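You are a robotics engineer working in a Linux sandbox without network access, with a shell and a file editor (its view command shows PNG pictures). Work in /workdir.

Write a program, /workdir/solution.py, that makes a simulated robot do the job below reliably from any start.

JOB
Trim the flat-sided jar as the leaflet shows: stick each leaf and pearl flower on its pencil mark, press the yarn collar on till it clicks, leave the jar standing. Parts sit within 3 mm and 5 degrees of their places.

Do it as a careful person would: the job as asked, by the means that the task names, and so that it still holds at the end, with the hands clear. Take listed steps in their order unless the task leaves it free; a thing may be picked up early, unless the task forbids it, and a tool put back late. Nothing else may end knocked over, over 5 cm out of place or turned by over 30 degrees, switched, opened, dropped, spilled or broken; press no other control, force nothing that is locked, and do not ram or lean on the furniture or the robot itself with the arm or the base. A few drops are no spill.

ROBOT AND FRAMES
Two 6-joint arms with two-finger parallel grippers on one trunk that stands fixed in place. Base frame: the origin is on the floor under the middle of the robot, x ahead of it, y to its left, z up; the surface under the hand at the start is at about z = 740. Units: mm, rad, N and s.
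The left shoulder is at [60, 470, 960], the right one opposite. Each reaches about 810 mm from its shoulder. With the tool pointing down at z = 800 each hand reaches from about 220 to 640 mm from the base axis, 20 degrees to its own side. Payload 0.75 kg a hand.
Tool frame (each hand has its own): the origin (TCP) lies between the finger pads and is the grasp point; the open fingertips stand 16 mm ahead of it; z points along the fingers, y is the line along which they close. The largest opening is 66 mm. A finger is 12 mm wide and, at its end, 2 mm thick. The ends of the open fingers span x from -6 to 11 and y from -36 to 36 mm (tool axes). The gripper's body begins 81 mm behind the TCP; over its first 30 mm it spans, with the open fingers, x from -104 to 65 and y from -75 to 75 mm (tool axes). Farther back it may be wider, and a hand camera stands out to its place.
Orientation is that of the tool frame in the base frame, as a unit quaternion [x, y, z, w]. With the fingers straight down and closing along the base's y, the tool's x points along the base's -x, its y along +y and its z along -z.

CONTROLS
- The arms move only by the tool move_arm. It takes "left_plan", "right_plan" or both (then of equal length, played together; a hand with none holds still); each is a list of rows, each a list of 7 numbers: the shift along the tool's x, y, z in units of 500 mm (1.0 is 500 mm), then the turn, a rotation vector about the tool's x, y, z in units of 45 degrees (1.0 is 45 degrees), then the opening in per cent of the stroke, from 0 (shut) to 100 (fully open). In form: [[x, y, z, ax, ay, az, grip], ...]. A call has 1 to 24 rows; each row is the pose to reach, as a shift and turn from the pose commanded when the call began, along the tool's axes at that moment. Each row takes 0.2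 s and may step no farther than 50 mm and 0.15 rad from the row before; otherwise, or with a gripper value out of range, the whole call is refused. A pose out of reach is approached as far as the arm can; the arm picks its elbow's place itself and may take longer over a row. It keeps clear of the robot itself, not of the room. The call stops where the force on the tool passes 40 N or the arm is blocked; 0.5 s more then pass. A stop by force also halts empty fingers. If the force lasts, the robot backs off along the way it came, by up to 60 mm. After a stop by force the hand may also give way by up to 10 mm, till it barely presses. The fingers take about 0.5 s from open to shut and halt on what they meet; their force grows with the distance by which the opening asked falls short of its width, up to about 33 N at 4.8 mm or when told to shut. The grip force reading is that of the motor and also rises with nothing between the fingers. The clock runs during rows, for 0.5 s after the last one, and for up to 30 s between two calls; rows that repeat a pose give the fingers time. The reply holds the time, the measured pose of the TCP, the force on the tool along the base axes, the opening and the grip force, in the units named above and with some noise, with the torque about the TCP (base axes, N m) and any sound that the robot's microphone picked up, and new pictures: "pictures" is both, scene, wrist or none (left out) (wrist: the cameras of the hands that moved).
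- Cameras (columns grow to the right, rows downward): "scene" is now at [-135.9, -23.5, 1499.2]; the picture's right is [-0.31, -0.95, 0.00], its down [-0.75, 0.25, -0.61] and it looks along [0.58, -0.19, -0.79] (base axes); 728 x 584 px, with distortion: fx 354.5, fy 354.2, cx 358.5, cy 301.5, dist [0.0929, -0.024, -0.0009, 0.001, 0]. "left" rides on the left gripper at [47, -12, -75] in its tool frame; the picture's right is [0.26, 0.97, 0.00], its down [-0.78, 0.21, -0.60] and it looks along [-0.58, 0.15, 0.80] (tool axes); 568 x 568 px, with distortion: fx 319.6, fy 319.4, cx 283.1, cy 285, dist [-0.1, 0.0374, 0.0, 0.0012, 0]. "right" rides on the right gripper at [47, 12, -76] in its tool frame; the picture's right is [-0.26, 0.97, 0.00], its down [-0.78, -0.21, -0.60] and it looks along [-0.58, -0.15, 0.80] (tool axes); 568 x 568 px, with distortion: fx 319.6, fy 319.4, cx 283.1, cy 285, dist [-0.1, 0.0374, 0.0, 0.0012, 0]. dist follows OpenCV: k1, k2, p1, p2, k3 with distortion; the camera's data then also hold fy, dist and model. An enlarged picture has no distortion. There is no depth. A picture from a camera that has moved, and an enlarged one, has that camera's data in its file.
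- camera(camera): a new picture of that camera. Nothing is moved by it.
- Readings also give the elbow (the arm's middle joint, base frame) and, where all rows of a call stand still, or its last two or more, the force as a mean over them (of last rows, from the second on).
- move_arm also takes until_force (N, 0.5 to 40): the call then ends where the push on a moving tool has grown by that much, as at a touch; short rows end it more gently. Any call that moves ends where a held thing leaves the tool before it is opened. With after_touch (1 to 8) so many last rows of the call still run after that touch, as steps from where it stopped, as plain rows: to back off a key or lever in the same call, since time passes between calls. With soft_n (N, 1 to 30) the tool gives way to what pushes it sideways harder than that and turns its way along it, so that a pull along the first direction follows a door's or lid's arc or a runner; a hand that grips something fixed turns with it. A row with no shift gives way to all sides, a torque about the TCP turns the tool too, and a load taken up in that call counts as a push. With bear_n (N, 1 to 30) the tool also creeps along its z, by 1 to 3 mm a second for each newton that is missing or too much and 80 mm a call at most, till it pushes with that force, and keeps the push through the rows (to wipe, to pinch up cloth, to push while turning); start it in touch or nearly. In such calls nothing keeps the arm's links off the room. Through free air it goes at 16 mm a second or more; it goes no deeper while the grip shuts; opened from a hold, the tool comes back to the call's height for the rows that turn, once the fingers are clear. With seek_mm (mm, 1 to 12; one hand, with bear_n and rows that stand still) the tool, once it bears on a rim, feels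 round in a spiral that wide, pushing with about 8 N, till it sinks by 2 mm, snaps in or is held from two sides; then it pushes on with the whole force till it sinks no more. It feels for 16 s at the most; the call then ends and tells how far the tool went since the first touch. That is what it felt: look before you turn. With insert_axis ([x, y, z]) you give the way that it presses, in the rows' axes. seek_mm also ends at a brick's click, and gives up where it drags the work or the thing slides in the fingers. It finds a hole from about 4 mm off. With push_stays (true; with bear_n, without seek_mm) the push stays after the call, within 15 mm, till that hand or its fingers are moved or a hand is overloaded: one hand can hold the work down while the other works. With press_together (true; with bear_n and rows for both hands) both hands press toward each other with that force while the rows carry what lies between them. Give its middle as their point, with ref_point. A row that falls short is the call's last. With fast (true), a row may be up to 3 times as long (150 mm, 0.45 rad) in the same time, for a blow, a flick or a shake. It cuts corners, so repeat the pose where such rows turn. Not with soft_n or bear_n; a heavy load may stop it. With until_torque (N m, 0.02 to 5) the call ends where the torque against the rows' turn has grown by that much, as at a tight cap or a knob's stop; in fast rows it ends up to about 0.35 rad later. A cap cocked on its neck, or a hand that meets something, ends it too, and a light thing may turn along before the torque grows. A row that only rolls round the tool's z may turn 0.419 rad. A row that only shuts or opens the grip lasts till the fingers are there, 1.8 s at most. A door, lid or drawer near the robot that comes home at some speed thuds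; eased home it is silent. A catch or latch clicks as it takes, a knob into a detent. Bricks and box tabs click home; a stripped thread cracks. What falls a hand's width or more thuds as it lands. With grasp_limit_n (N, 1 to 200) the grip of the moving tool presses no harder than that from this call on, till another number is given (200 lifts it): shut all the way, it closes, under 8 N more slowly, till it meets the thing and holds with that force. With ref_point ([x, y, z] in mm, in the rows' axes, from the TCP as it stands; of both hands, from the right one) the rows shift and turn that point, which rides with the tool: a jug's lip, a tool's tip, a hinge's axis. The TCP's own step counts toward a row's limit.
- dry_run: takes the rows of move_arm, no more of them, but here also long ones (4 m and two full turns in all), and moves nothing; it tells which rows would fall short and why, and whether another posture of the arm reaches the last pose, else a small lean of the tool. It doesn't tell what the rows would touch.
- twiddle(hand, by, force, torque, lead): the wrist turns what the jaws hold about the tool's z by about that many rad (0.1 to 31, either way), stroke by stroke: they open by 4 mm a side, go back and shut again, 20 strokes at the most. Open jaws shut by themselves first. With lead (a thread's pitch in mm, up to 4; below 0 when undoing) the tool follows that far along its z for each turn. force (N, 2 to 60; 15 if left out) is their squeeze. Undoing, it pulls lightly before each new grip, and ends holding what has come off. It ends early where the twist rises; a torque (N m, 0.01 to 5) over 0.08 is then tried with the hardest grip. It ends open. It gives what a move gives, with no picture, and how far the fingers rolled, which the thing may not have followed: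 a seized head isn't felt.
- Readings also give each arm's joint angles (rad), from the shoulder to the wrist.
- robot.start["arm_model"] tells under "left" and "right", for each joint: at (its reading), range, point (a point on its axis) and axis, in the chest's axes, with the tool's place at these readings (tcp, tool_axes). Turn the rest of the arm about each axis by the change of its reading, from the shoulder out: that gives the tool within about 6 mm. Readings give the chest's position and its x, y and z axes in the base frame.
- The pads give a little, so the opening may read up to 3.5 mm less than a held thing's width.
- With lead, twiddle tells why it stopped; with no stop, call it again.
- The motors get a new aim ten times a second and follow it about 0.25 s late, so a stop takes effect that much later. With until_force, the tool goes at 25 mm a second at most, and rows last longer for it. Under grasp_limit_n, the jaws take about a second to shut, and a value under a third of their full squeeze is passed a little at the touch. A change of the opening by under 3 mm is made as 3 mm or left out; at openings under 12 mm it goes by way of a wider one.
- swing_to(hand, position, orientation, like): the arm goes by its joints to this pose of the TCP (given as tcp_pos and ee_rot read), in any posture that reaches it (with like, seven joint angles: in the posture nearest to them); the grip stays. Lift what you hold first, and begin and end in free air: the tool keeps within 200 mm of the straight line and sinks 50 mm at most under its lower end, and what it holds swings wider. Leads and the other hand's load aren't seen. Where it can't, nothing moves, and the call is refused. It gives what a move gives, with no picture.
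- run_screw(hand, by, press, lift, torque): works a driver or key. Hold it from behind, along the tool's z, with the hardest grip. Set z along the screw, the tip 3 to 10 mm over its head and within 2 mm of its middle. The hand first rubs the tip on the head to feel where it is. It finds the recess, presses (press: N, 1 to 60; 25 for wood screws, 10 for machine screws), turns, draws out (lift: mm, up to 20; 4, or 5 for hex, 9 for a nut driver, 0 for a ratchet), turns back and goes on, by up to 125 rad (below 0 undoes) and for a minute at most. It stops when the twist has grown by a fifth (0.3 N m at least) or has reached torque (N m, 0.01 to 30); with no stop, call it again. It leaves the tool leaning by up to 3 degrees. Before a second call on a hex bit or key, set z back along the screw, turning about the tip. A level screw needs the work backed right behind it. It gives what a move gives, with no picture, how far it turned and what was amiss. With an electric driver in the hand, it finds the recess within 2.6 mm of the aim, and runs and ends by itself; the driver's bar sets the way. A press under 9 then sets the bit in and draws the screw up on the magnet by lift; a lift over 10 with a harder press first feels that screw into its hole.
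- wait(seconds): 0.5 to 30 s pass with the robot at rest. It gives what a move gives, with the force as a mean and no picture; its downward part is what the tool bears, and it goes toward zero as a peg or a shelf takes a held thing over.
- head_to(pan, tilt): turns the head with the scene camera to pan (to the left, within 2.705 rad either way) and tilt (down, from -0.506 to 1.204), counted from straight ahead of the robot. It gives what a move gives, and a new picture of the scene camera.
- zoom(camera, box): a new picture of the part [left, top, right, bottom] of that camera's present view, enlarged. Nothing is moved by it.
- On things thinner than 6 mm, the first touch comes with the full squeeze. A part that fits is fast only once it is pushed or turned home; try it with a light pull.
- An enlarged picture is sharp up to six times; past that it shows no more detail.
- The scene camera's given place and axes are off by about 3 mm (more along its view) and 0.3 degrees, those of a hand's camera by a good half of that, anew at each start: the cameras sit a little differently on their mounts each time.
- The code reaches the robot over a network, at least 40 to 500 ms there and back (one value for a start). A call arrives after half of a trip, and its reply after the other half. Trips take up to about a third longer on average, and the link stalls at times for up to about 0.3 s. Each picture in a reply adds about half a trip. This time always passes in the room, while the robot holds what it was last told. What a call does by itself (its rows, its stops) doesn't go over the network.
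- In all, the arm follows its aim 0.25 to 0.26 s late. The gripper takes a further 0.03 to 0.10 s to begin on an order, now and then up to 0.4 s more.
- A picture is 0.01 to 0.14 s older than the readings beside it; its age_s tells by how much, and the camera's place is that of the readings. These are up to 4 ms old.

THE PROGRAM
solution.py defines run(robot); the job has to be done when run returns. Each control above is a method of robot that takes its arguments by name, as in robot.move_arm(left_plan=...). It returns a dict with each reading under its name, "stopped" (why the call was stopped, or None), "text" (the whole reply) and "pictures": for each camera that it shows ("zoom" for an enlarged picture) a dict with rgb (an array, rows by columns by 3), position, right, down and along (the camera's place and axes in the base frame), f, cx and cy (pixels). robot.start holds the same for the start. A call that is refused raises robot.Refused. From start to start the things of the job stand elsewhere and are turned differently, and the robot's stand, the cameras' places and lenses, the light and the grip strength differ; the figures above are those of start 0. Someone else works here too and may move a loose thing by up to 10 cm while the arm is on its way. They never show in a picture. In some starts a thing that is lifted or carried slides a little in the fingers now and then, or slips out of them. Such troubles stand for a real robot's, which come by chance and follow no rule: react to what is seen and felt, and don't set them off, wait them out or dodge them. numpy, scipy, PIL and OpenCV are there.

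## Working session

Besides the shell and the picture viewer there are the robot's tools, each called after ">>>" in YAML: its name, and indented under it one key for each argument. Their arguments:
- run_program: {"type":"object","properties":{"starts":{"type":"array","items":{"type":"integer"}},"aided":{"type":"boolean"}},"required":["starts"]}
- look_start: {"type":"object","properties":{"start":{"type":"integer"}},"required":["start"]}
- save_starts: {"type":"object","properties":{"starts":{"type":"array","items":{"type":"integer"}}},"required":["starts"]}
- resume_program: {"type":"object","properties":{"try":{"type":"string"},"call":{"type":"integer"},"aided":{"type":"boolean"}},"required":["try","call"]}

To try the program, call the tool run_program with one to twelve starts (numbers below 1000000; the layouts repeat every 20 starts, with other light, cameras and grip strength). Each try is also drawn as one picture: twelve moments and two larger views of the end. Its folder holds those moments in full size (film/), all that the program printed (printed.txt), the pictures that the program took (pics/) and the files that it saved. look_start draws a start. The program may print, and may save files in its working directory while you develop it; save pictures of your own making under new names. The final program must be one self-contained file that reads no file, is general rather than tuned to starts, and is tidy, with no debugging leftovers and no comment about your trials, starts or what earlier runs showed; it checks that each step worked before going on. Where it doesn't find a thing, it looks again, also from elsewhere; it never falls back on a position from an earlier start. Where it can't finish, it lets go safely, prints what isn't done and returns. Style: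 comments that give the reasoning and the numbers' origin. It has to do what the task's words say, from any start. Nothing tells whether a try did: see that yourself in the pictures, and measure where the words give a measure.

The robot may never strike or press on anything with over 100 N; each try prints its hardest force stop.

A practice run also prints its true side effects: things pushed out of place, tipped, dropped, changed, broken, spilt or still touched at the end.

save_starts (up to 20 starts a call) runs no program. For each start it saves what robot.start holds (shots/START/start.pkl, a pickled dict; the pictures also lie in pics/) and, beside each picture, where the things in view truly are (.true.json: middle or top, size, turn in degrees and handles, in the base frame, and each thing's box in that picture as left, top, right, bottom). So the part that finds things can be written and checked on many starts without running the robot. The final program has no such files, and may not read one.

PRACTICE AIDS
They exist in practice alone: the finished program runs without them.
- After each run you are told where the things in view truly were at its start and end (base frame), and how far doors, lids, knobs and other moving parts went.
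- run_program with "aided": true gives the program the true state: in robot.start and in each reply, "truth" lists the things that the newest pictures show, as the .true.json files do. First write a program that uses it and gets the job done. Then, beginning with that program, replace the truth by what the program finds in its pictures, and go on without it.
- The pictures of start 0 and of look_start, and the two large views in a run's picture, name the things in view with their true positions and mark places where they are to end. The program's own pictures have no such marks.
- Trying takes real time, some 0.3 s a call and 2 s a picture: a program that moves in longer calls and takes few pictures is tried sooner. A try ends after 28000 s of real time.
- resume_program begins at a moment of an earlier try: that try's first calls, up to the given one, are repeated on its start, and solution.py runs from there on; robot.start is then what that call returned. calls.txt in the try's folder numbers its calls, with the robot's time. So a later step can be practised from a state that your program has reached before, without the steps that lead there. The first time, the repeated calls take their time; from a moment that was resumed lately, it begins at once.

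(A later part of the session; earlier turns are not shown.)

```bash
cd /workdir; cat src/a_geom.py src/b_pic.py src/d_arm.py
```

```text
from itertools import combinations

import cv2
import numpy as np
from scipy.ndimage import gaussian_filter1d
from scipy.optimize import least_squares
from scipy.spatial import ConvexHull
from scipy.spatial.transform import Rotation

TABLE = 740.0
LEVELS = TABLE + np.array([0, 18, 30, 50])
DOWN = np.diag([-1.0, 1.0, -1.0])


def skew(v):
    return np.array([[0, -v[2], v[1]], [v[2], 0, -v[0]], [-v[1], v[0], 0]])


def turn(w):
    return cv2.Rodrigues(np.asarray(w, float))[0]


def rotvec(R):
    return Rotation.from_matrix(R).as_rotvec()


def rot_x(deg):
    return turn([np.radians(deg), 0, 0])


def rot_y(deg):
    return turn([0, np.radians(deg), 0])


def rot_z(deg):
    return turn([0, 0, np.radians(deg)])


def pose(R=np.eye(3), p=(0, 0, 0)):
    T = np.eye(4)
    T[:3, :3], T[:3, 3] = R, p
    return T


def shift(x, y, z):
    return pose(p=(x, y, z))


def inv(T):
    return pose(T[:3, :3].T, -T[:3, :3].T @ T[:3, 3])


def apply(T, points):
    return np.asarray(points, float) @ T[:3, :3].T + T[:3, 3]


def gap(A, B):
    """Shift and rotation vector that lead from pose A to pose B, in base axes."""
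    return np.r_[B[:3, 3] - A[:3, 3], rotvec(B[:3, :3] @ A[:3, :3].T)]


def between(A, B, f):
    d = gap(A, B) * f
    return pose(turn(d[3:]) @ A[:3, :3], A[:3, 3] + d[:3])


def heading(T):
    """Direction of a frame's x axis seen from above, in degrees."""
    return np.degrees(np.arctan2(T[1, 0], T[0, 0]))


def wrap(deg, period=360):
    return (deg + period / 2) % period - period / 2


def norm(v):
    return float(np.linalg.norm(v))


class Picture:
    """A picture with its lens and the camera's pose in the base frame."""

    def __init__(self, data, cast=0.0):
        self.rgb = np.asarray(data['rgb'])
        self.f = np.array([data['f'], data.get('fy', data['f'])])
        self.c = np.array([data['cx'], data['cy']])
        self.dist = np.array(data.get('dist', np.zeros(5)), float)
        axes = np.array([data['right'], data['down'], data['along']]).T
        self.T = pose(Rotation.from_matrix(axes).as_matrix(), data['position'])
        self.size = np.array(self.rgb.shape[1::-1])
        self.clear = np.ones(self.rgb.shape[:2], np.float32)
        self.cast, self.blurred = cast, {}

    def pixels(self, points):
        """Pixels of points given in the camera's frame (OpenCV lens model)."""
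        x, y = np.moveaxis(points[..., :2] / np.maximum(points[..., 2:], 1), -1, 0)
        k1, k2, p1, p2, k3 = self.dist
        r = np.minimum(x * x + y * y, 3)
        g = 1 + r * (k1 + r * (k2 + r * k3))
        bent = [x * g + 2 * p1 * x * y + p2 * (r + 2 * x * x), y * g + p1 * (r + 2 * y * y) + 2 * p2 * x * y]
        return np.stack(bent, -1) * self.f + self.c

    def project(self, points):
        return self.pixels(apply(inv(self.T), points))

    def inside(self, uv, margin=2):
        return ((uv > margin) & (uv < self.size - 1 - margin)).all(-1)

    def shows(self, uv):
        return self.inside(uv, 0) & (sample(self.clear, uv) > 0.5)

    def hide(self, points):
        cv2.fillConvexPoly(self.clear, cv2.convexHull(self.project(points).astype(np.int32)), 0)

    def grain(self, point):
        """The size of a pixel at this point, in mm."""
        return norm(point - self.T[:3, 3]) / self.f[0]

    def tints(self, point, blur):
        """Blueness, greenness and lightness as logarithms, so that the light's strength drops out of differences."""
        key = round(2 * np.log2(max(blur / self.grain(point), 0.5)))
        if key not in self.blurred:
            r, g, b = cv2.split(np.log(self.rgb.astype(np.float32) + 8))
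            self.blurred[key] = cv2.GaussianBlur(cv2.merge([b - r - self.cast, 2 * g - r - b, (r + g + b) / 3]), (0, 0), 2 ** (key / 2))
        return self.blurred[key]

    def grey_cast(self):
        """The blueness that this camera and light give to grey things, such as the table and the leaflet."""
        r, _, b = np.log(self.rgb.reshape(-1, 3).T + 8.0)
        grey = (abs(b - r) < 0.3) & (r > np.median(r))
        return float(np.median((b - r)[grey])) if grey.any() else 0.0

    def box(self, points, margin):
        """The box to enlarge so that it holds the points; no smaller than the sixth up to which it is sharp."""
        points = np.reshape(points, (-1, 3))
        uv = self.project(points)
        half = np.ptp(uv, axis=0) / 2 + margin * self.f / norm(points.mean(0) - self.T[:3, 3])
        half = (self.size - 2) * np.clip((half / self.size).max(), 1 / 12, 1 / 2)
        middle = np.clip((uv.min(0) + uv.max(0)) / 2, half, self.size - 1 - half)
        return [int(b) for b in (*(middle - half), *(middle + half))]


def sample(image, uv):
    uv = uv.astype(np.float32)
    return cv2.remap(image, uv[..., 0], uv[..., 1], cv2.INTER_LINEAR, borderMode=cv2.BORDER_REPLICATE)


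def on_plane(C, rays):
    """Where rays (camera frame) meet the plane z = 0 of the frame C, in that frame."""
    back = inv(C)
    d = rays @ back[:3, :3].T
    return back[:3, 3] - d * (back[2, 3] / d[..., 2:])


FINGER_EDGES = [((0, -0.05, 16), (1, 0, 0), (0, 7.5), (0, -1, 0)),
                ((-1.06, -0.1, 16), (-0.357, 0.101, -1), (2, 22), (-1, -1, 0)),
                ((8.74, 2.11, 16), (0.205, 0.442, -1), (1.5, 10), (1, 0, 0))]


def finger_outline(picture, mount, opening):
    """Pixels on the fingertips' outline and its outward normals there."""
    rows = []
    for side in (-1, 1):
        for start, way, span, out in FINGER_EDGES:
            for t in np.linspace(*span, 8):
                p = np.add(start, np.multiply(way, t)) + [0, opening / 2, 0]
                rows.append(np.array([p, p + np.multiply(way, 0.1), p + np.multiply(out, 0.1)]) * [1, side, 1])
    uv, along, outward = np.moveaxis(picture.pixels(apply(inv(mount), np.array(rows))), 1, 0)
    normal = (along - uv)[:, ::-1] * [1, -1]
    normal /= np.linalg.norm(normal, axis=1)[:, None]
    return uv, normal * np.sign(((outward - uv) * normal).sum(1))[:, None]


def between_fingers(picture, mount, opening):
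    """A mask of the part of a hand's picture that its fingers leave free, with 0.4 mm to spare."""
    clear = np.ones(picture.rgb.shape[:2], np.uint8)
    (far, far_way), (near, near_way) = [np.array(edge[:2]) for edge in FINGER_EDGES[1:]]
    corners = np.array([far + [-0.7, -0.3, 0.4], near + [0.3, -2.5, 0.4], near + 22 * near_way + [0.4, -0.4, 0],
                        near + 70 * near_way, (0, 100, -50), (-25, 100, -50), far + 70 * far_way - [0.5, 0, 0]])
    for side in (-1, 1):
        points = apply(inv(mount), (corners + [0, opening / 2, 0]) * [1, side, 1])
        uv = points[:, :2] / np.maximum(points[:, 2:], 5) * picture.f + picture.c
        cv2.fillConvexPoly(clear, cv2.convexHull(uv.astype(np.int32)), 0)
    return clear.astype(np.float32)


def fit_mount(views, mount):
    """The camera's true pose on the gripper, from (picture, opening) views of the dark fingertips."""
    images = [cv2.GaussianBlur(np.log(p.rgb.astype(np.float32).sum(2) + 20), (0, 0), 0.8) for p, _ in views]
    spread = np.r_[2, 2, 6, 0.004, 0.004, 0.004]

    def moved(x):
        return mount @ pose(turn(x[3:]), x[:3])

    def darkness(x):
        total = 0
        for (picture, opening), image in zip(views, images):
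            uv, normal = finger_outline(picture, moved(x), opening)
            sides = sample(image, uv[:, None] + np.array([-4, 4])[:, None] * normal[:, None])
            total += np.clip(sides[:, 1] - sides[:, 0], 0, 0.4).mean()
        return total

    grid = [np.r_[a, b, c, 0, 0, 0] for a in np.arange(-4.5, 5, 1.5) for b in np.arange(-4.5, 5, 1.5)
            for c in np.arange(-12, 13, 3)]
    x = max(grid, key=darkness)
    for reach in (12, 6, 3):
        found = []
        for (picture, opening), image in zip(views, images):
            uv, normal = finger_outline(picture, moved(x), opening)
            t = np.arange(-reach - 1, reach + 1.01, 0.1)
            level = sample(np.exp(image), uv[:, None] + t[:, None] * normal[:, None])
            rise = level[:, 20:] - level[:, :-20]
            seen = (rise.max(1) > 0.15 * level[:, 0]) & picture.inside(uv, reach + 2)
            found.append((uv + t[rise.argmax(1) + 10, None] * normal, seen))

        def misses(x):
            out = []
            for (picture, opening), (edge, seen) in zip(views, found):
                uv, normal = finger_outline(picture, moved(x), opening)
                out.append(((edge - uv) * normal).sum(1)[seen])
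            return np.concatenate(out)

        x = least_squares(lambda x: np.r_[misses(x) / 0.5, x / spread], x, x_scale=spread, loss='soft_l1').x
    return moved(x), (abs(misses(x)) < 1).sum() / (48 * len(views))


JOINTS = [0, 1, 3, 4, 5, 6]
LAG = np.array([[-4.5, -27, -12, -4, -6, -4], [4.5, -5, 4, 4, 4, 4]]) * 1e-3
RUN_IN = np.array([-12, -10, -15, -15, 10, -15]) * 1e-3
BODY = np.array([(-104, 15, -100), (-104, -15, -100), (0, 75, -60), (0, -75, -60), (65, 0, -85),
                 (45, 0, -200), (-45, 0, -200), (0, 45, -200), (0, -45, -200)])
DRIFT = np.array([-0.9, 0, 0])
GIVE = np.array([0, 1 / 265, 1 / 227, 0, 0, 0])


class Trouble(Exception):
    """A step didn't work out."""


class Rest:
    """A spell in which a thing lies still: the first idea of its middle's pose, and how unsure its x, y, z (mm) and
    heading (rad) are."""

    def __init__(self, prior, spread):
        self.prior, self.spread = prior, np.array(spread, float)


class Thing:
    def __init__(self, shape, T, spread):
        self.shape = shape
        self.put(T, spread)

    def put(self, T, spread):
        self.T, self.rest = T, Rest(T @ shift(*self.shape.middle), spread)

    @property
    def middle(self):
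        return apply(self.T, self.shape.middle)


class Arm:
    def __init__(self, robot, name):
        self.robot, self.name = robot, name
        start = robot.start
        model = start['arm_model'][name]
        chest = np.array([0, 0, start['chest position'][2]])
        self.zero = np.array(model['at'])[JOINTS]
        self.limits = np.array(model['range'])[JOINTS]
        self.axes = np.array(model['axis'])[JOINTS]
        self.axes /= np.linalg.norm(self.axes, axis=1)[:, None]
        self.points = np.array(model['point'])[JOINTS] + chest
        self.home = pose(Rotation.from_matrix(np.array(model['tool_axes']).T).as_matrix(), model['tcp'] + chest)
        self.offsets = np.zeros(6)
        self.bias = np.array([1, -5, -4, 3, -1, 1]) * 1e-3
        self.habit = np.zeros(2)
        self.held, self.heard, self.parked = None, '', False
        self.read(start)
        self.aim, self.in_step = self.q + LAG.mean(0), False
        self.grip = 100.0
        self.lens = Picture(start['pictures'][name])
        self.cast = self.lens.grey_cast()
        self.mount = self.given_mount = inv(self.fk(self.q)[0]) @ self.lens.T
        self.tilt = np.zeros(3)
        self.rests, self.sights, self.covariance = {}, [], None

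    def fk(self, q):
        R, t = np.eye(3), np.zeros(3)
        axes, points = np.empty((6, 3)), np.empty((6, 3))
        for i, (axis, point) in enumerate(zip(self.axes, self.points)):
            axes[i], points[i] = R @ axis, R @ point + t
            R = R @ turn(axis * (q[i] - self.zero[i]))
            t = points[i] - R @ point
        T = pose(R, t) @ self.home
        return T, np.vstack([np.cross(axes, T[:3, 3] - points).T, axes.T])

    def spare(self, q):
        return np.minimum(q - self.limits[:, 0], self.limits[:, 1] - q)

    def ik(self, T, q):
        """Joint readings near q at which the tool truly is at T, or None."""
        q = q + self.offsets
        weight = np.r_[1, 1, 1, 300, 300, 300]
        for _ in range(40):
            now, J = self.fk(q)
            e, J = gap(now, T) * weight, J * weight[:, None]
            if abs(e).max() < 0.01:
                q = q - self.offsets
                return q if self.spare(q).min() > 0.012 else None
            step = np.linalg.solve(J.T @ J + np.eye(6), J.T @ e)
            q = q + step * min(1, 0.4 / max(abs(step).max(), 1e-9))
        return None

    def posture(self, T):
        """The joints for the pose T with the elbow up and the wrist bent down, or None."""
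        d = T[:3, 3] - 200 * T[:3, 2] - self.points[1]
        reach = norm(d)
        if reach > 598:
            return None
        bend = np.arccos(reach / 606)
        mirror = self.axes[0, 2]
        q = np.array([mirror * np.arctan2(d[1], d[0]), 1.385 - bend - np.arcsin(d[2] / reach), 2 * bend + 0.195, 0, 0, 0])
        wrist = Rotation.from_matrix(self.fk(q)[0][:3, :3].T @ T[:3, :3])
        q[3:] = wrist.as_euler('ZYZ') * [mirror, 1, mirror]
        q = self.ik(T, q)
        if q is None or q[4] < 0.3 or (apply(self.fk(q)[0], BODY) < [205, np.inf, 836]).all(1).any():
            return None
        return q

    def agree(self, q, said):
        """The joints near q that put the tool at the pose that was read: it has more digits than they have."""
        T, J = self.fk(q)
        weight = np.r_[10, 10, 10, 1500, 1500, 1500]
        return q + np.linalg.lstsq(np.vstack([J * weight[:, None], 1000 * np.eye(6)]),
                                   np.r_[gap(T, said) * weight, np.zeros(6)], rcond=None)[0]

    def read(self, reply):
        self.reply = reply
        said = pose(Rotation.from_quat(reply[self.name + '_ee_rot']).as_matrix(), reply[self.name + '_tcp_pos'])
        self.q = self.agree(np.array(reply[self.name + '_joint angles'])[JOINTS], said)
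        self.opening = reply[self.name + '_grip_width']
        self.force = np.array(reply[self.name + '_ft_force'])
        self.heard += str(reply.get('heard') or '')

    @property
    def tool(self):
        return self.fk(self.q + self.offsets)[0]

    def camera_at(self, q):
        return self.fk(q + self.offsets)[0] @ self.mount @ pose(turn(self.tilt))

    def look(self, box=None):
        if box is None:
            picture = Picture(self.robot.camera(camera=self.name)['pictures'][self.name], self.cast)
        else:
            picture = Picture(self.robot.zoom(camera=self.name, box=box)['pictures']['zoom'], self.cast)
        self.q = picture.q = self.agree(self.q, picture.T @ inv(self.given_mount))
        picture.T = self.camera_at(self.q)
        picture.clear = between_fingers(picture, self.mount, self.opening)
        return picture

    def look_at(self, points, margin):
        """An enlarged picture that holds the points with so many mm around them."""
        self.lens.T = self.camera_at(self.q)
        return self.look(self.lens.box(points, margin))

    def send(self, aims, **options):
        """Moves through joint aims. Rows count from the last command, so that is what is kept track of."""
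        path = [self.aim]
        for aim in aims:
            step = gap(self.fk(path[-1])[0], self.fk(aim)[0])
            n = int(max(norm(step[:3]) / 45, norm(step[3:]) / 0.135)) + 1
            path += list(np.linspace(path[-1], aim, n + 1)[1:])
        for first in range(1, len(path), 24):
            back, rows = inv(self.fk(self.aim)[0]), []
            for self.aim in path[first:first + 24]:
                step = back @ self.fk(self.aim)[0]
                rows.append([*map(float, np.r_[step[:3, 3] / 500, rotvec(step[:3, :3]) / (np.pi / 4)]), self.grip])
            self.read(self.robot.move_arm(**{self.name + '_plan': rows}, **options))
            if self.reply['stopped'] or 'out of reach' in self.reply['text']:
                self.aim, self.in_step = self.q + LAG.mean(0), False
                raise Trouble(f"the {self.name} arm fell short: {self.reply['stopped'] or 'out of reach'}")

    def solve(self, poses, q):
        qs = [q]
        for T in poses:
            q = self.ik(T, q)
            if q is None:
                return None
            qs.append(q)
        return np.array(qs)

    def postures(self, poses):
        """The joints for these poses, or None unless the tool can go through them without the wrist unwinding."""
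        qs = []
        for T in poses:
            q = self.posture(T)
            if q is None or (self.spare(q) < [0.045, 0.045, 0.045, 0.2, 0.045, 0.2]).any() or (qs and abs(q - qs[-1]).max() > 1.3):
                return None
            qs.append(q)
        return np.array(qs)

    def bearing(self, q, force):
        """How far the aims must lie beyond q for the tool to push down with this force (below 0: to bear a load)."""
        return -force * self.fk(q)[1][2] / 1000 * GIVE

    def follow(self, qs, load=0.0):
        if qs is None:
            raise Trouble(f"the way leads out of the {self.name} arm's reach")
        lag, aims = np.clip(self.aim - self.q, *LAG), []
        for step, q in zip(np.diff(qs, axis=0), qs[1:]):
            lag = np.where(step > 4e-4, LAG[1], np.where(step < -4e-4, LAG[0], lag))
            aims.append(q + lag + self.bearing(q, -load))
        self.send(aims)

    def move(self, T, step=20, load=0.0):
        """In a straight line to T."""
        start = self.tool
        d = gap(start, T)
        n = int(max(norm(d[:3]) / step, norm(d[3:]) / 0.09)) + 1
        self.follow(self.solve([between(start, T, (i + 1) / n) for i in range(n)], self.q), load)

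    def travel(self, T, over):
        """Through free air to T: up to the height `over`, across and down. The wrist turns by its joints."""
        goal = self.posture(T)
        if goal is None:
            raise Trouble(f"a pose is out of the {self.name} arm's reach")
        a, b = self.tool[:3, 3], T[:3, 3]
        if norm(a[:2] - b[:2]) < 25 and norm(gap(self.tool, T)[3:]) < 0.6:
            over = 0
        corners = np.array([[*a, 0], [*a[:2], max(a[2], over), 0], [*b[:2], max(b[2], over), 1], [*b, 1]])
        qs = [self.q]
        for first, last in zip(corners, corners[1:]):
            n = int(np.ceil(max(norm((last - first)[:3]) / 35, (last - first)[3] * abs(goal - self.q).max() / 0.1)))
            for point in np.linspace(first, last, n + 1)[1:]:
                seed = self.q + (goal - self.q) * point[3]
                q = self.ik(pose(self.fk(seed + self.offsets)[0][:3, :3], point[:3]), seed)
                qs.append(seed if q is None else q)
        self.parked = False
        self.follow(np.array(qs))
        if not self.in_step:
            self.swing(T)

    def settle(self, T):
        """Moves to T in a straight line, then aims off by what the joints miss it by; tells how far off it ends."""
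        self.move(raised(T, 2.5), step=12)
        goal = self.ik(T, self.q)
        for attempt in range(5):
            miss = norm(gap(T, self.tool)[:3])
            dbg('  settle', gap(T, self.tool)[:3], self.force)
            if goal is None or miss < 2.2 + 0.4 * attempt or norm(self.force) > 14:
                break
            self.send([self.aim + goal - self.q] * 2)
        return norm(gap(T, self.tool)[:3])

    def approach(self, T, within=1.0):
        """Comes down on T so that every joint arrives from the same side, again while the readings miss it.
        Gives the pose that the tool has come to, and whether it rests on something short of T."""
        q = self.ik(shift(*-DRIFT) @ T, self.q)
        if q is None:
            raise Trouble(f"a pose is out of the {self.name} arm's reach")
        J = self.fk(q + self.offsets)[1]
        up = np.linalg.solve(J, [0, 0, 7, 0, 0, 0])
        for attempt in range(4):
            aim = q + self.bias
            before = aim + 2 * up + RUN_IN - 0.7 * (LAG[1] - LAG[0]) * (RUN_IN < 0)
            lift = [self.aim + 2 * up] if self.tool[2, 3] < T[2, 3] + 8 else [(self.aim + before) / 2]
            self.send(lift + [before, before, aim + 2 * up + RUN_IN / 2, aim + 2 * up, aim + up, aim + up / 3, aim])
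            reached = shift(*DRIFT) @ self.tool
            miss = gap(T, reached)
            dbg('   approach', miss[:3], np.degrees(miss[3:]), np.round(self.bias * 1e3, 1), self.force)
            blocked = miss[2] > 1.8 and self.force[2] > 6
            if not blocked:
                self.bias -= 0.4 * np.linalg.solve(J, np.clip(miss, -2.5, 2.5) * [1, 1, 1, 0, 0, 1])
            if max(norm(miss[:2]), abs(miss[2])) < within * (1 + 0.2 * attempt) or (blocked and attempt):
                break
        return reached, blocked

    def push(self, force, ramp=8):
        """Presses straight down from where the tool rests, harder over so many rows, holds that for a second and
        eases off again. Tells how hard it pressed, and where the tool was then."""
        aim, more = self.aim.copy(), self.bearing(self.q, force)
        self.send([aim + more * min(row / ramp, 1) for row in range(1, ramp + 4)])
        pressed, T = self.force[2], self.tool
        self.send([aim + more / 2, aim])
        return pressed, T

    def swing(self, T):
        q = self.posture(T)
        T = self.fk(q)[0]
        self.read(self.robot.swing_to(hand=self.name, position=T[:3, 3].tolist(),
                                      orientation=Rotation.from_matrix(T[:3, :3]).as_quat().tolist(),
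                                      like=np.insert(q, 2, 0).tolist()))
        self.aim, self.in_step = q, True

    def jaws(self, opening, force=200):
        self.grip = float(np.clip(opening / 0.655, 0, 100))
        self.send([self.aim] * 2, grasp_limit_n=force)

    def outward(self, point):
        """The direction from the shoulder to the point, in degrees."""
        return np.degrees(np.arctan2(*(point - self.points[1])[1::-1]))

    def view(self, point, distance, lean, side=0, roll=0):
        """The tool's pose from which the camera sees the point just over the fingertips."""
        R = rot_z(self.outward(point) + side) @ rot_y(-lean) @ rot_z(roll) @ DOWN
        return pose(R, point - R @ [47 - 0.25 * distance, 0, distance - 75])

    def park(self):
        if not self.parked:
            self.travel(pose(DOWN, [300, np.sign(self.points[1, 1]) * 470, 1000]), 930)
            self.parked = True

    def find_mount(self):
        views = []
        for opening in (20, 66):
            self.jaws(opening)
            views.append((self.look([134, 70, 434, 370]), self.opening))
        mount, share = fit_mount(views, self.given_mount)
        dbg('mount', (inv(self.given_mount) @ mount)[:3, 3], share)
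        if share > 0.6:
            self.mount = mount
        return share > 0.6

    def landmark(self, rest):
        x = self.rests[rest]
        return pose(turn([0, 0, x[3]]) @ rest.prior[:3, :3], rest.prior[:3, 3] + x[:3])

    def sensitivity(self, rest, q, point):
        """How a sight of a landmark at this point changes with all the unknowns, and the covariance of the play."""
        tool, J = self.fk(q + self.offsets)
        camera = self.camera_at(q)
        H = np.zeros((6, 9 + 4 * len(self.rests)))
        H[:, :6] = np.vstack([J[:3] - skew(point - tool[:3, 3]) @ J[3:], J[3:]])
        H[:, 6:9] = np.vstack([-skew(point - camera[:3, 3]) @ camera[:3, :3], camera[:3, :3]])
        H[[0, 1, 2, 5], 9 + 4 * list(self.rests).index(rest) + np.arange(4)] = -1
        return H, H[:, :6] @ H[:, :6].T * 1e-6 + np.diag([0.04] * 3 + [1e-6] * 3)

    def calibrate(self):
        spread = np.concatenate([[0.03] * 6, [0.006] * 3, *[rest.spread for rest in self.rests]])
        for first in (True, False, False):
            x = np.concatenate([self.offsets, self.tilt, *self.rests.values()])
            rows, misses = [np.diag(1 / spread)], [x / spread]
            for rest, q, relative, covariance in self.sights:
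                seen = self.camera_at(q) @ relative
                H, play = self.sensitivity(rest, q, seen[:3, 3])
                whiten = np.linalg.inv(np.linalg.cholesky(covariance + play))
                miss = whiten @ gap(self.landmark(rest), seen)
                trust = 1 if first else 1 / np.sqrt(1 + miss @ miss / 30)
                rows.append(trust * whiten @ H)
                misses.append(trust * miss)
            A = np.vstack(rows)
            self.covariance = np.linalg.inv(A.T @ A)
            x = x - self.covariance @ A.T @ np.concatenate(misses)
            self.offsets, self.tilt = x[:6], x[6:9]
            self.rests = dict(zip(self.rests, x[9:].reshape(-1, 4)))

    def expect(self, thing, q):
        """The pose of the thing's middle as it should be met in the posture q, and the covariance of that."""
        if thing.rest not in self.rests:
            self.rests[thing.rest] = np.zeros(4)
            self.calibrate()
        middle = self.landmark(thing.rest)
        H, play = self.sensitivity(thing.rest, q, middle[:3, 3])
        return middle, H @ self.covariance @ H.T + play

    def doubt(self, thing, T):
        """By about how many mm the tool would miss the thing when sent to T."""
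        q = self.posture(T)
        return np.sqrt(np.trace(self.expect(thing, self.q if q is None else q)[1][:3, :3]))

    def see(self, thing, picture=None, others=()):
        """Looks for the thing near where it should be; if it is there, its pose and the calibration are brought up
        to date."""
        shape, centre = thing.shape, shift(*thing.shape.middle)
        middle, doubt = self.expect(thing, self.q)
        spread = np.sqrt(np.diag(doubt))
        expected, reach = middle @ inv(centre), min(3 * norm(spread[:3]) + 6, 50)
        picture = picture or self.look_at(apply(expected, shape.cloud), 0.6 * reach)
        fit = recognise(picture, shape, expected, spread, reach, others)
        if fit is None:
            dbg('  see', shape.kind, 'NOT FOUND', self.robot.n, expected[:3, 3], spread[:3])
            return None
        miss = gap(middle, fit.T @ centre)
        surprise = miss @ np.linalg.solve(doubt + fit.covariance, miss)
        dbg('  see', shape.kind, self.robot.n, 'miss', miss * [1, 1, 1, 57, 57, 57], 'sd', spread[:3], f'chi {surprise:.0f} share {fit.share:.2f} face {fit.face:.2f} swell {fit.swell:.2f} pearls {fit.pearls:.2f}')
        if norm(miss[3:5]) > 0.07 + 4 * norm(spread[3:5]):
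            return None
        if surprise > 35:
            moved = shift(*miss[:2], 0) @ about(expected, middle[:3, 3], turn([0, 0, miss[5]]))
            thing.put(moved, (15, 15, thing.rest.spread[2], 0.3))
            self.expect(thing, self.q)
        self.sights.append((thing.rest, picture.q, inv(picture.T) @ fit.T @ centre, fit.covariance))
        self.locate(thing)
        picture.T = self.camera_at(picture.q)
        return fit

    def locate(self, thing):
        """Brings the calibration up to date, and the thing's pose. The newest sight, which must be of this thing,
        also tells of the play that the arm has in its present posture."""
        self.calibrate()
        _, q, relative, covariance = self.sights[-1]
        middle = self.landmark(thing.rest)
        play = self.sensitivity(thing.rest, q, middle[:3, 3])[1]
        local = play @ np.linalg.solve(play + covariance, gap(middle, self.camera_at(q) @ relative))
        thing.T = pose(turn([0, 0, local[5]]) @ middle[:3, :3], middle[:3, 3] + local[:3]) @ shift(*-thing.shape.middle)
```

```bash
cd /workdir; sed -n 1,330p src/g_job.py
```

```text
JAR_WEIGHT = 4.0
OVER_PARTS, OVER_JAR = 832.0, 910.0
WIDTHS = {LEAF: 11.0, FLOWER: 15.5, COLLAR: 51.0}
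GOOD_ENOUGH = [(2.6, 4.2), (2.0, 3.2), (2.2, 3.5), (2.4, 3.8), (2.5, 4.0)]
SEAT = pose(rot_x(-90), (0, 121, -25))


class Job:
    def __init__(self, robot):
        self.robot, self.table = robot, Table()
        self.arms = self.left, self.right = Arm(robot, 'left'), Arm(robot, 'right')
        self.face_known = self.collar_on = False
        self.doubted, self.troubles, self.pattern = set(), [], None

    @property
    def jar(self):
        return self.table.jar

    @property
    def over(self):
        return OVER_JAR if self.jar is None or is_upright(self.jar.T) else OVER_PARTS

    def alone(self, arm):
        """The arms work in turn, the other one out of the way."""
        (self.left if arm is self.right else self.right).park()
        return arm

    def survey(self, pan):
        for arm in self.arms:
            arm.park()
        for arm in self.arms:
            if arm.mount is arm.given_mount:
                arm.find_mount()
        scene, table = Scene(self.robot, pan), self.table
        table.lay_out(scene.whole, scene.find_boards(), scene.find_leaflet())
        shape = self.jar.shape if self.jar else Jar()
        J, self.face_known = scene.find_jar(shape, self.jar and self.jar.T)
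        table.jar = Thing(shape, J, (6, 6, 0.3, 0.04))
        left = [part for k, part in enumerate(PARTS) if k not in shape.stuck]
        scene.find_loose(table, {COLLAR: int(not self.collar_on), LEAF: left.count(LEAF), FLOWER: left.count(FLOWER)})
        table.posts = table.posts or [(POSTS[thing.shape], pose(rot_z(heading(thing.T)), [*thing.middle[:2], TABLE + 30]))
                                      for thing in table.things if thing.shape in PARTS]
        dbg('SURVEY', self.robot.n, J[:3, 3], heading(J), self.face_known, [(t.shape.kind, t.T[:3, 3].round().tolist()) for t in self.table.things])

    # ---- the jar

    def jar_views(self, arm):
        """Poses in the arm's reach from which its camera sees the jar, the marked side first."""
        jar = self.jar
        middle = apply(jar.T, jar.shape.middle)
        if is_upright(jar.T):
            face = wrap(np.degrees(np.arctan2(-jar.T[1, 2], -jar.T[0, 2])) - arm.outward(middle))
            near = np.clip(face, -90, 90)
            views = [(240, 40, near, 0), (240, 35, near * 0.4, 0), (230, 22, near * 0.7, 55), (230, 22, near * 0.7, -55),
                     (240, 30, 0, 0), (260, 45, 0, 0), (240, 30, -near * 0.4, 0)]
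        else:
            views = [(250, 20, 0, 0), (210, 25, 0, 55), (210, 25, 0, -55), (180, 10, 0, 0), (230, 35, 40, 0), (230, 35, -40, 0)]
        return [V for V in (arm.view(middle, *view) for view in views) if arm.posture(V) is not None]

    def watch_jar(self, arm, T, always=True):
        """Looks at the jar from as many sides as it takes for the tool to come to T within about 1.5 mm."""
        jar, seen, missed = self.jar, 0, 0
        for V in self.jar_views(arm):
            if (seen or not always) and arm.doubt(jar, T) < 1.7:
                return
            self.alone(arm).travel(V, self.over)
            fit = arm.see(jar)
            if fit is None and not self.face_known:
                jar.put(flipped(jar.T), jar.rest.spread)
                fit = arm.see(jar)
                self.face_known = fit is not None
                if fit is None:
                    jar.put(flipped(jar.T), jar.rest.spread)
            seen, missed = seen + (fit is not None), missed + (fit is None)
            self.face_known |= fit is not None and fit.face_shown
            if missed > seen + 1:
                break
        dbg('  watched', seen, missed, arm.doubt(jar, T))
        if not seen or arm.doubt(jar, T) > 3.5:
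            raise Trouble('the jar is not where it was')

    def take_jar(self, arm, grip):
        jar = self.jar
        self.watch_jar(arm, jar.T @ grip, always=False)
        self.alone(arm).jaws(64)
        arm.travel(backed(jar.T @ grip), self.over + 20)
        before = jar.T
        if arm.see(jar) is None or norm(gap(before, jar.T)[:3]) > 6:
            raise Trouble('the jar is not where it was')
        if arm.settle(jar.T @ grip) > 5:
            raise Trouble("the hand does not get to the jar's neck")
        held = inv(arm.tool) @ jar.T
        held[1, 3] -= apply(held, NECK)[1]
        arm.jaws(0)
        arm.held = (jar, held)
        self.check_grip(arm)
        return inv(held)

    def check_grip(self, arm):
        """The pads give, so the opening reads up to 3.5 mm under the width of what is held."""
        thing, held = arm.held
        if not -4.5 < arm.opening - width(thing.shape, held) < 3.5:
            dbg('  LOST', arm.opening, self.robot.n)
            raise Trouble(f'the {arm.name} hand has not got what it should hold')

    def leave_jar(self, arm, J):
        self.check_grip(arm)
        arm.jaws(60)
        arm.held = None
        self.jar.put(J, (4, 4, 0.3, 0.06))
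        arm.move(backed(arm.tool), step=12)

    def carry_jar(self, to, angle):
        """Takes the standing jar to a place and turns it, or as much of that as one arm can do in one grip."""
        J = self.jar.T
        between_arms = choose_meeting(self.table, self.arms, J) if is_upright(J) else (to + apply(J, NECK)) / 2
        hops = [(to, angle), (to, angle / 2), (to, 0), (between_arms, 0)]
        for (to, angle), arm in [(hop, arm) for hop in hops for arm in self.arms[::-1]]:
            plan = norm(apply(J, NECK)[:2] - to[:2]) + abs(angle) > 5 and carrying(arm, J, to, angle)
            if plan:
                break
        else:
            raise Trouble('no arm can carry the jar from where it stands')
        dbg('CARRY', self.robot.n, arm.name, to, plan[1])
        grip = self.take_jar(arm, plan[0])
        path = gliding(self.jar.T, to, plan[1] - np.degrees(gap(J, self.jar.T)[5]) * (angle != 0))
        swept = np.array([apply(T, FOOT if is_upright(J) else BED) for T in path])
        lift = 10 if self.table.off_boards(swept).min() > 5 else 30
        if is_upright(J) and self.table.off_things(swept).min() < 5:
            lift = 58
        arm.move(raised(path[0], lift) @ grip, step=8, load=JAR_WEIGHT)
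        self.check_grip(arm)
        arm.follow(arm.solve([raised(T, lift) @ grip for T in path[1:]], arm.q), JAR_WEIGHT)
        dbg('  carried', gap(raised(path[-1], lift) @ grip, arm.tool) * [1, 1, 1, 57, 57, 57])
        self.check_grip(arm)
        arm.move(path[-1] @ grip, step=5)
        dbg('  down', gap(path[-1] @ grip, arm.tool) * [1, 1, 1, 57, 57, 57], arm.force)
        self.leave_jar(arm, path[-1])

    def carry_to_bed(self):
        J, bed = self.jar.T, choose_bed(self.table, self.arms)
        goal = rising(bed)[-1] if is_upright(J) else bed @ shift(0, 0, -25) @ pose(rot_y(-upper_side(J))) @ shift(0, 0, 25)
        self.carry_jar(apply(goal, NECK), np.degrees(gap(J, goal)[5]))

    def tip_jar(self):
        """Lays the standing jar on its back, or stands the lying one up, with the edge of its foot on the table."""
        down = is_upright(self.jar.T)
        for arm in self.arms[::-1]:
            grip = tipping(arm, on_its_back(self.jar.T) if down else self.jar.T)
            if grip is not None:
                break
        else:
            return self.carry_to_bed()
        dbg('TIP', self.robot.n, down, arm.name)
        grip = self.take_jar(arm, grip)
        path = rising(on_its_back(self.jar.T))[::-1] if down else rising(self.jar.T)
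        arm.follow(arm.solve([raised(T, 2) @ grip for T in path[:-1]], arm.q), JAR_WEIGHT / 2)
        self.check_grip(arm)
        arm.move(path[-1] @ grip, step=4)
        dbg('  down', gap(path[-1] @ grip, arm.tool) * [1, 1, 1, 57, 57, 57], arm.force)
        self.leave_jar(arm, path[-1])

    def lay_jar(self):
        """Gets the jar on its back where both arms reach its marks."""
        for _ in range(7):
            if self.jar.T[2, 2] > 0.9:
                if beyond_reach(self.arms, self.jar.T) < 4:
                    return
                self.carry_to_bed()
            elif is_upright(self.jar.T):
                arm = self.right if self.jar.T[1, 3] < 120 else self.left
                self.watch_jar(arm, self.jar.T @ neck_grip(30), always=not self.face_known)
                J = on_its_back(self.jar.T)
                bed = apply(J, BED)
                fits = (beyond_reach(self.arms, J) < -5 and self.table.room(bed).min() > 3
                        and self.table.within(bed[BED[:, 1] < 100]).min() > 0 and tipping(self.right, J, [70]) is not None)
                self.tip_jar() if fits else self.carry_to_bed()
            else:
                self.tip_jar()
        raise Trouble('the jar could not be laid down')

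    def stand_jar(self):
        """Gets the jar standing where the left arm reaches it from straight above."""
        for _ in range(4):
            if not is_upright(self.jar.T):
                self.tip_jar()
        if not is_upright(self.jar.T):
            raise Trouble('the jar could not be stood up')
        self.check_trim()
        for _ in range(4):
            if norm((apply(self.jar.T, NECK) - self.left.points[1])[:2]) < 582:
                return
            self.carry_jar(choose_meeting(self.table, self.arms, self.jar.T), 0)
        raise Trouble('the jar could not be brought to the left arm')

    # ---- loose things

    def loose(self, shape, place):
        """The loose thing of this shape that is nearest to its place. The hands look for what the head can't see."""
        table = self.table
        spots = sorted(table.places(130) + [0, 0, TABLE + 15], key=lambda spot: norm(spot - self.jar.middle))
        spots, table.hints = table.hints[-4:] + spots, []
        while not any(thing.shape is shape for thing in table.things):
            if not spots:
                table.disproved.clear()
                raise Trouble('a part is not to be seen')
            spot = spots.pop(0)
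            arm = self.left if spot[1] > 0 else self.right
            views = [V for V in (arm.view(spot, 270, lean) for lean in (-2, 10, 25))
                     if arm.postures([V]) is not None and table.clears(V, None)]
            if views:
                self.alone(arm).travel(views[0], OVER_JAR)
                picture = arm.look_at(spot, 115)
                for fallen in (False, True):
                    find_loose(picture, spot[:2], 115, table, {shape: 1}, fallen, sure=0.72)
        return min((thing for thing in table.things if thing.shape is shape), key=lambda thing: norm(gap(thing.T, place)[:2]))

    def others(self, part):
        """The poses of the parts that could be taken for this one."""
        return [T for _, T in self.table.others(part)]

    def shows_face(self, shape, T, pictures):
        """Whether the side of a part that the pictures show, the first most squarely, is its face. Pearls mottle a flower
        by 0.06 to 0.2, its glued side is plain to 0.01. A leaf's face has the glitter that was seen on a leaf on its
        post: that correlates by 0.5 to 1, the glued side by 0.3 at most."""
        dbg('   face?', [(facing(p, T), mottling(p, T) if shape is FLOWER else self.pattern is None or alike(self.pattern, glitter(p, T))) for p in pictures])
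        if shape is FLOWER:
            return mottling(pictures[0], T) > 0.03
        square = pictures[:1] + [picture for picture in pictures[1:] if facing(picture, T) > 0.6]
        return self.pattern is None or any(alike(self.pattern, glitter(picture, T)) > 0.45 for picture in square)

    def size_up(self, arm, part):
        """Looks at a part till three lines of sight agree on it: the share of its edges that fit, its pose and the pictures."""
        shape, middle = part.shape, part.middle
        guesses = [shape.posed(R, middle) for R in attitudes(shape, 12)]
        sights, best = [], (0, 0, part.T, [])
        for looks, V in enumerate(close_views(arm, self.table, part), 1):
            self.alone(arm).travel(V, self.over)
            picture = arm.look_at(middle, shape.radius + 26)
            found = [(score, apply(T, shape.middle)) for score, T in search(picture, shape, guesses, 24)
                     if score > 0.3 and all(norm(gap(T, other)[:2]) > 7 for other in self.others(part))]
            dbg('  look', self.robot.n, found[:2])
            for _, point in found[:1]:
                for group in [*combinations(sights, 1), *combinations(sights, 2)]:
                    centre, miss = crossing([*group, (picture, point)], middle)
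                    pictures = [other for other, _ in group] + [picture]
                    if miss < 2.6 + shape.cell:
                        share, T = fit_freely(pictures, shape, centre)
                        dbg('   fit', len(pictures), apply(T, shape.middle), T[:3, 2], f'{miss:.1f} {share:.2f}')
                        best = max(best, (share + 0.25 * len(group), share, T, pictures), key=lambda option: option[0])
                sights.append((picture, point))
            if (len(best[3]) == 3 and best[1] > 0.85) or looks - len(sights) == 3:
                break
        return best[1:]

    def examine(self, arm, part):
        """Finds how a part lies, whichever way that is. If it is well off the place that the looks were aimed at, they are
        taken again."""
        shape, middle, table = part.shape, part.middle, self.table
        share, part.T, pictures = self.size_up(arm, part)
        if norm(part.middle - middle) > (12 if share < 0.85 else 25):
            share, part.T, pictures = self.size_up(arm, part)
        if share < 0.65:
            table.disproved.append(middle)
            raise Trouble('a part is not where it was')
        T = part.T
        pictures.sort(key=lambda picture: -abs(facing(picture, T)))
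        if (T[2, 2] if shape is COLLAR else facing(pictures[0], T)) < 0:
            T = shape.turned_over(T)
        if shape is not COLLAR and not self.shows_face(shape, T, pictures):
            T = shape.turned_over(T)
        part.put(T, (3, 3, 2, 1.0 if shape is FLOWER else 0.1))
        self.note_post(part)
        before = table.boards
        table.boards = [Fit(pictures, BOARD, B, [5, 5, 0.1, 1e-3, 1e-3, 0.005], (2, 1, 0.5, 0.3)).T for B in table.boards]
        dbg(' EXAMINED', self.robot.n, arm.name, shape.kind, part.middle, T[:3, 2], f'{heading(T):.0f} {share:.2f} {len(pictures)}', sum(gap(a, b)[:2] for a, b in zip(before, table.boards)))

    def hover_over(self, arm, part, T):
        """Hovers over the grip T on an examined part, and gives that grip as it should be by the look from there.
        Where a board or the jar hides the part from there, the fingers have to tell."""
        arm.travel(hovering(T), self.over + 40)
        picture = arm.look_at(part.middle, part.shape.radius + 12)
        fit = Fit([picture], part.shape, part.T, [2, 2, 1.2, 0.02, 0.02, 0.02], (6, 4, 2.5, 1.5, 1, 0.7))
        moved = apply(fit.T, part.shape.middle) - part.middle
        dbg('  over', self.robot.n, moved, fit.share)
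        if fit.share > 0.7 and norm(moved) < 6:
            part.T = shift(*moved) @ part.T
            return shift(*moved) @ T
        ray = np.linspace(part.middle, picture.T[:3, 3], 20)[2:]
        if min(self.table.above_ground(ray).min(), self.table.off_bodies(ray, part).min()) > 6 and fit.share < 0.5:
            self.table.failed_grips.append(T)
            raise Trouble('a part is not where it was')
        return T

    def take_part(self, arm, part, T, opening):
        """Grips a part that the hand hovers over and has just seen, with the tool at T."""
        arm.jaws(opening)
        reached, blocked = arm.approach(T, within=1.3)
        held = inv(reached) @ part.T
        held[1, 3] -= apply(held, part.shape.middle)[1]
        if not blocked:
            arm.jaws(0, 200 if part.shape is COLLAR else 12)
            dbg('  took', self.robot.n, arm.opening, width(part.shape, held), held[:3, 3], arm.force)
        if blocked or not -4.5 < arm.opening - width(part.shape, held) < 3.5:
            arm.jaws(opening)
            self.table.failed_grips.append(T)
            raise Trouble('the fingers came down on something' if blocked else 'the fingers did not close on the part alone')
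        arm.held = (part, held)

    def put_down(self, arm, T):
        part, held = arm.held
        arm.travel(hovering(T), self.over + 40)
        arm.approach(T, within=2.5)
        dbg('  put', self.robot.n, arm.opening, arm.force)
        arm.jaws(arm.opening + 16)
        arm.held = None
        part.put(T @ held, (5, 5, 3, 0.1))
        arm.move(hovering(T), step=10)

    def set_right(self, part, place):
        """Gets a part to lie flat and face up where its arm can take it to its place. The other arm helps if it is nearer."""
        owner, table = self.arms[part.shape is FLOWER], self.table
        for _ in range(7):
            far = {arm: norm((part.middle - arm.points[1])[:2]) for arm in self.arms}
            for arm in sorted((arm for arm in self.arms if far[arm] < 780), key=lambda arm: max(far[arm], 590) - (arm is owner)):
                self.examine(arm, part)
                if arm is owner and part.T[2, 2] > 0.999:
                    direct = choose_grip(arm, table, part, part.T, place, WIDTHS[part.shape] + 14)
                    if direct and (direct[0] > 2 or norm(gap(part.T, place)[:3]) < 7):
                        return
```

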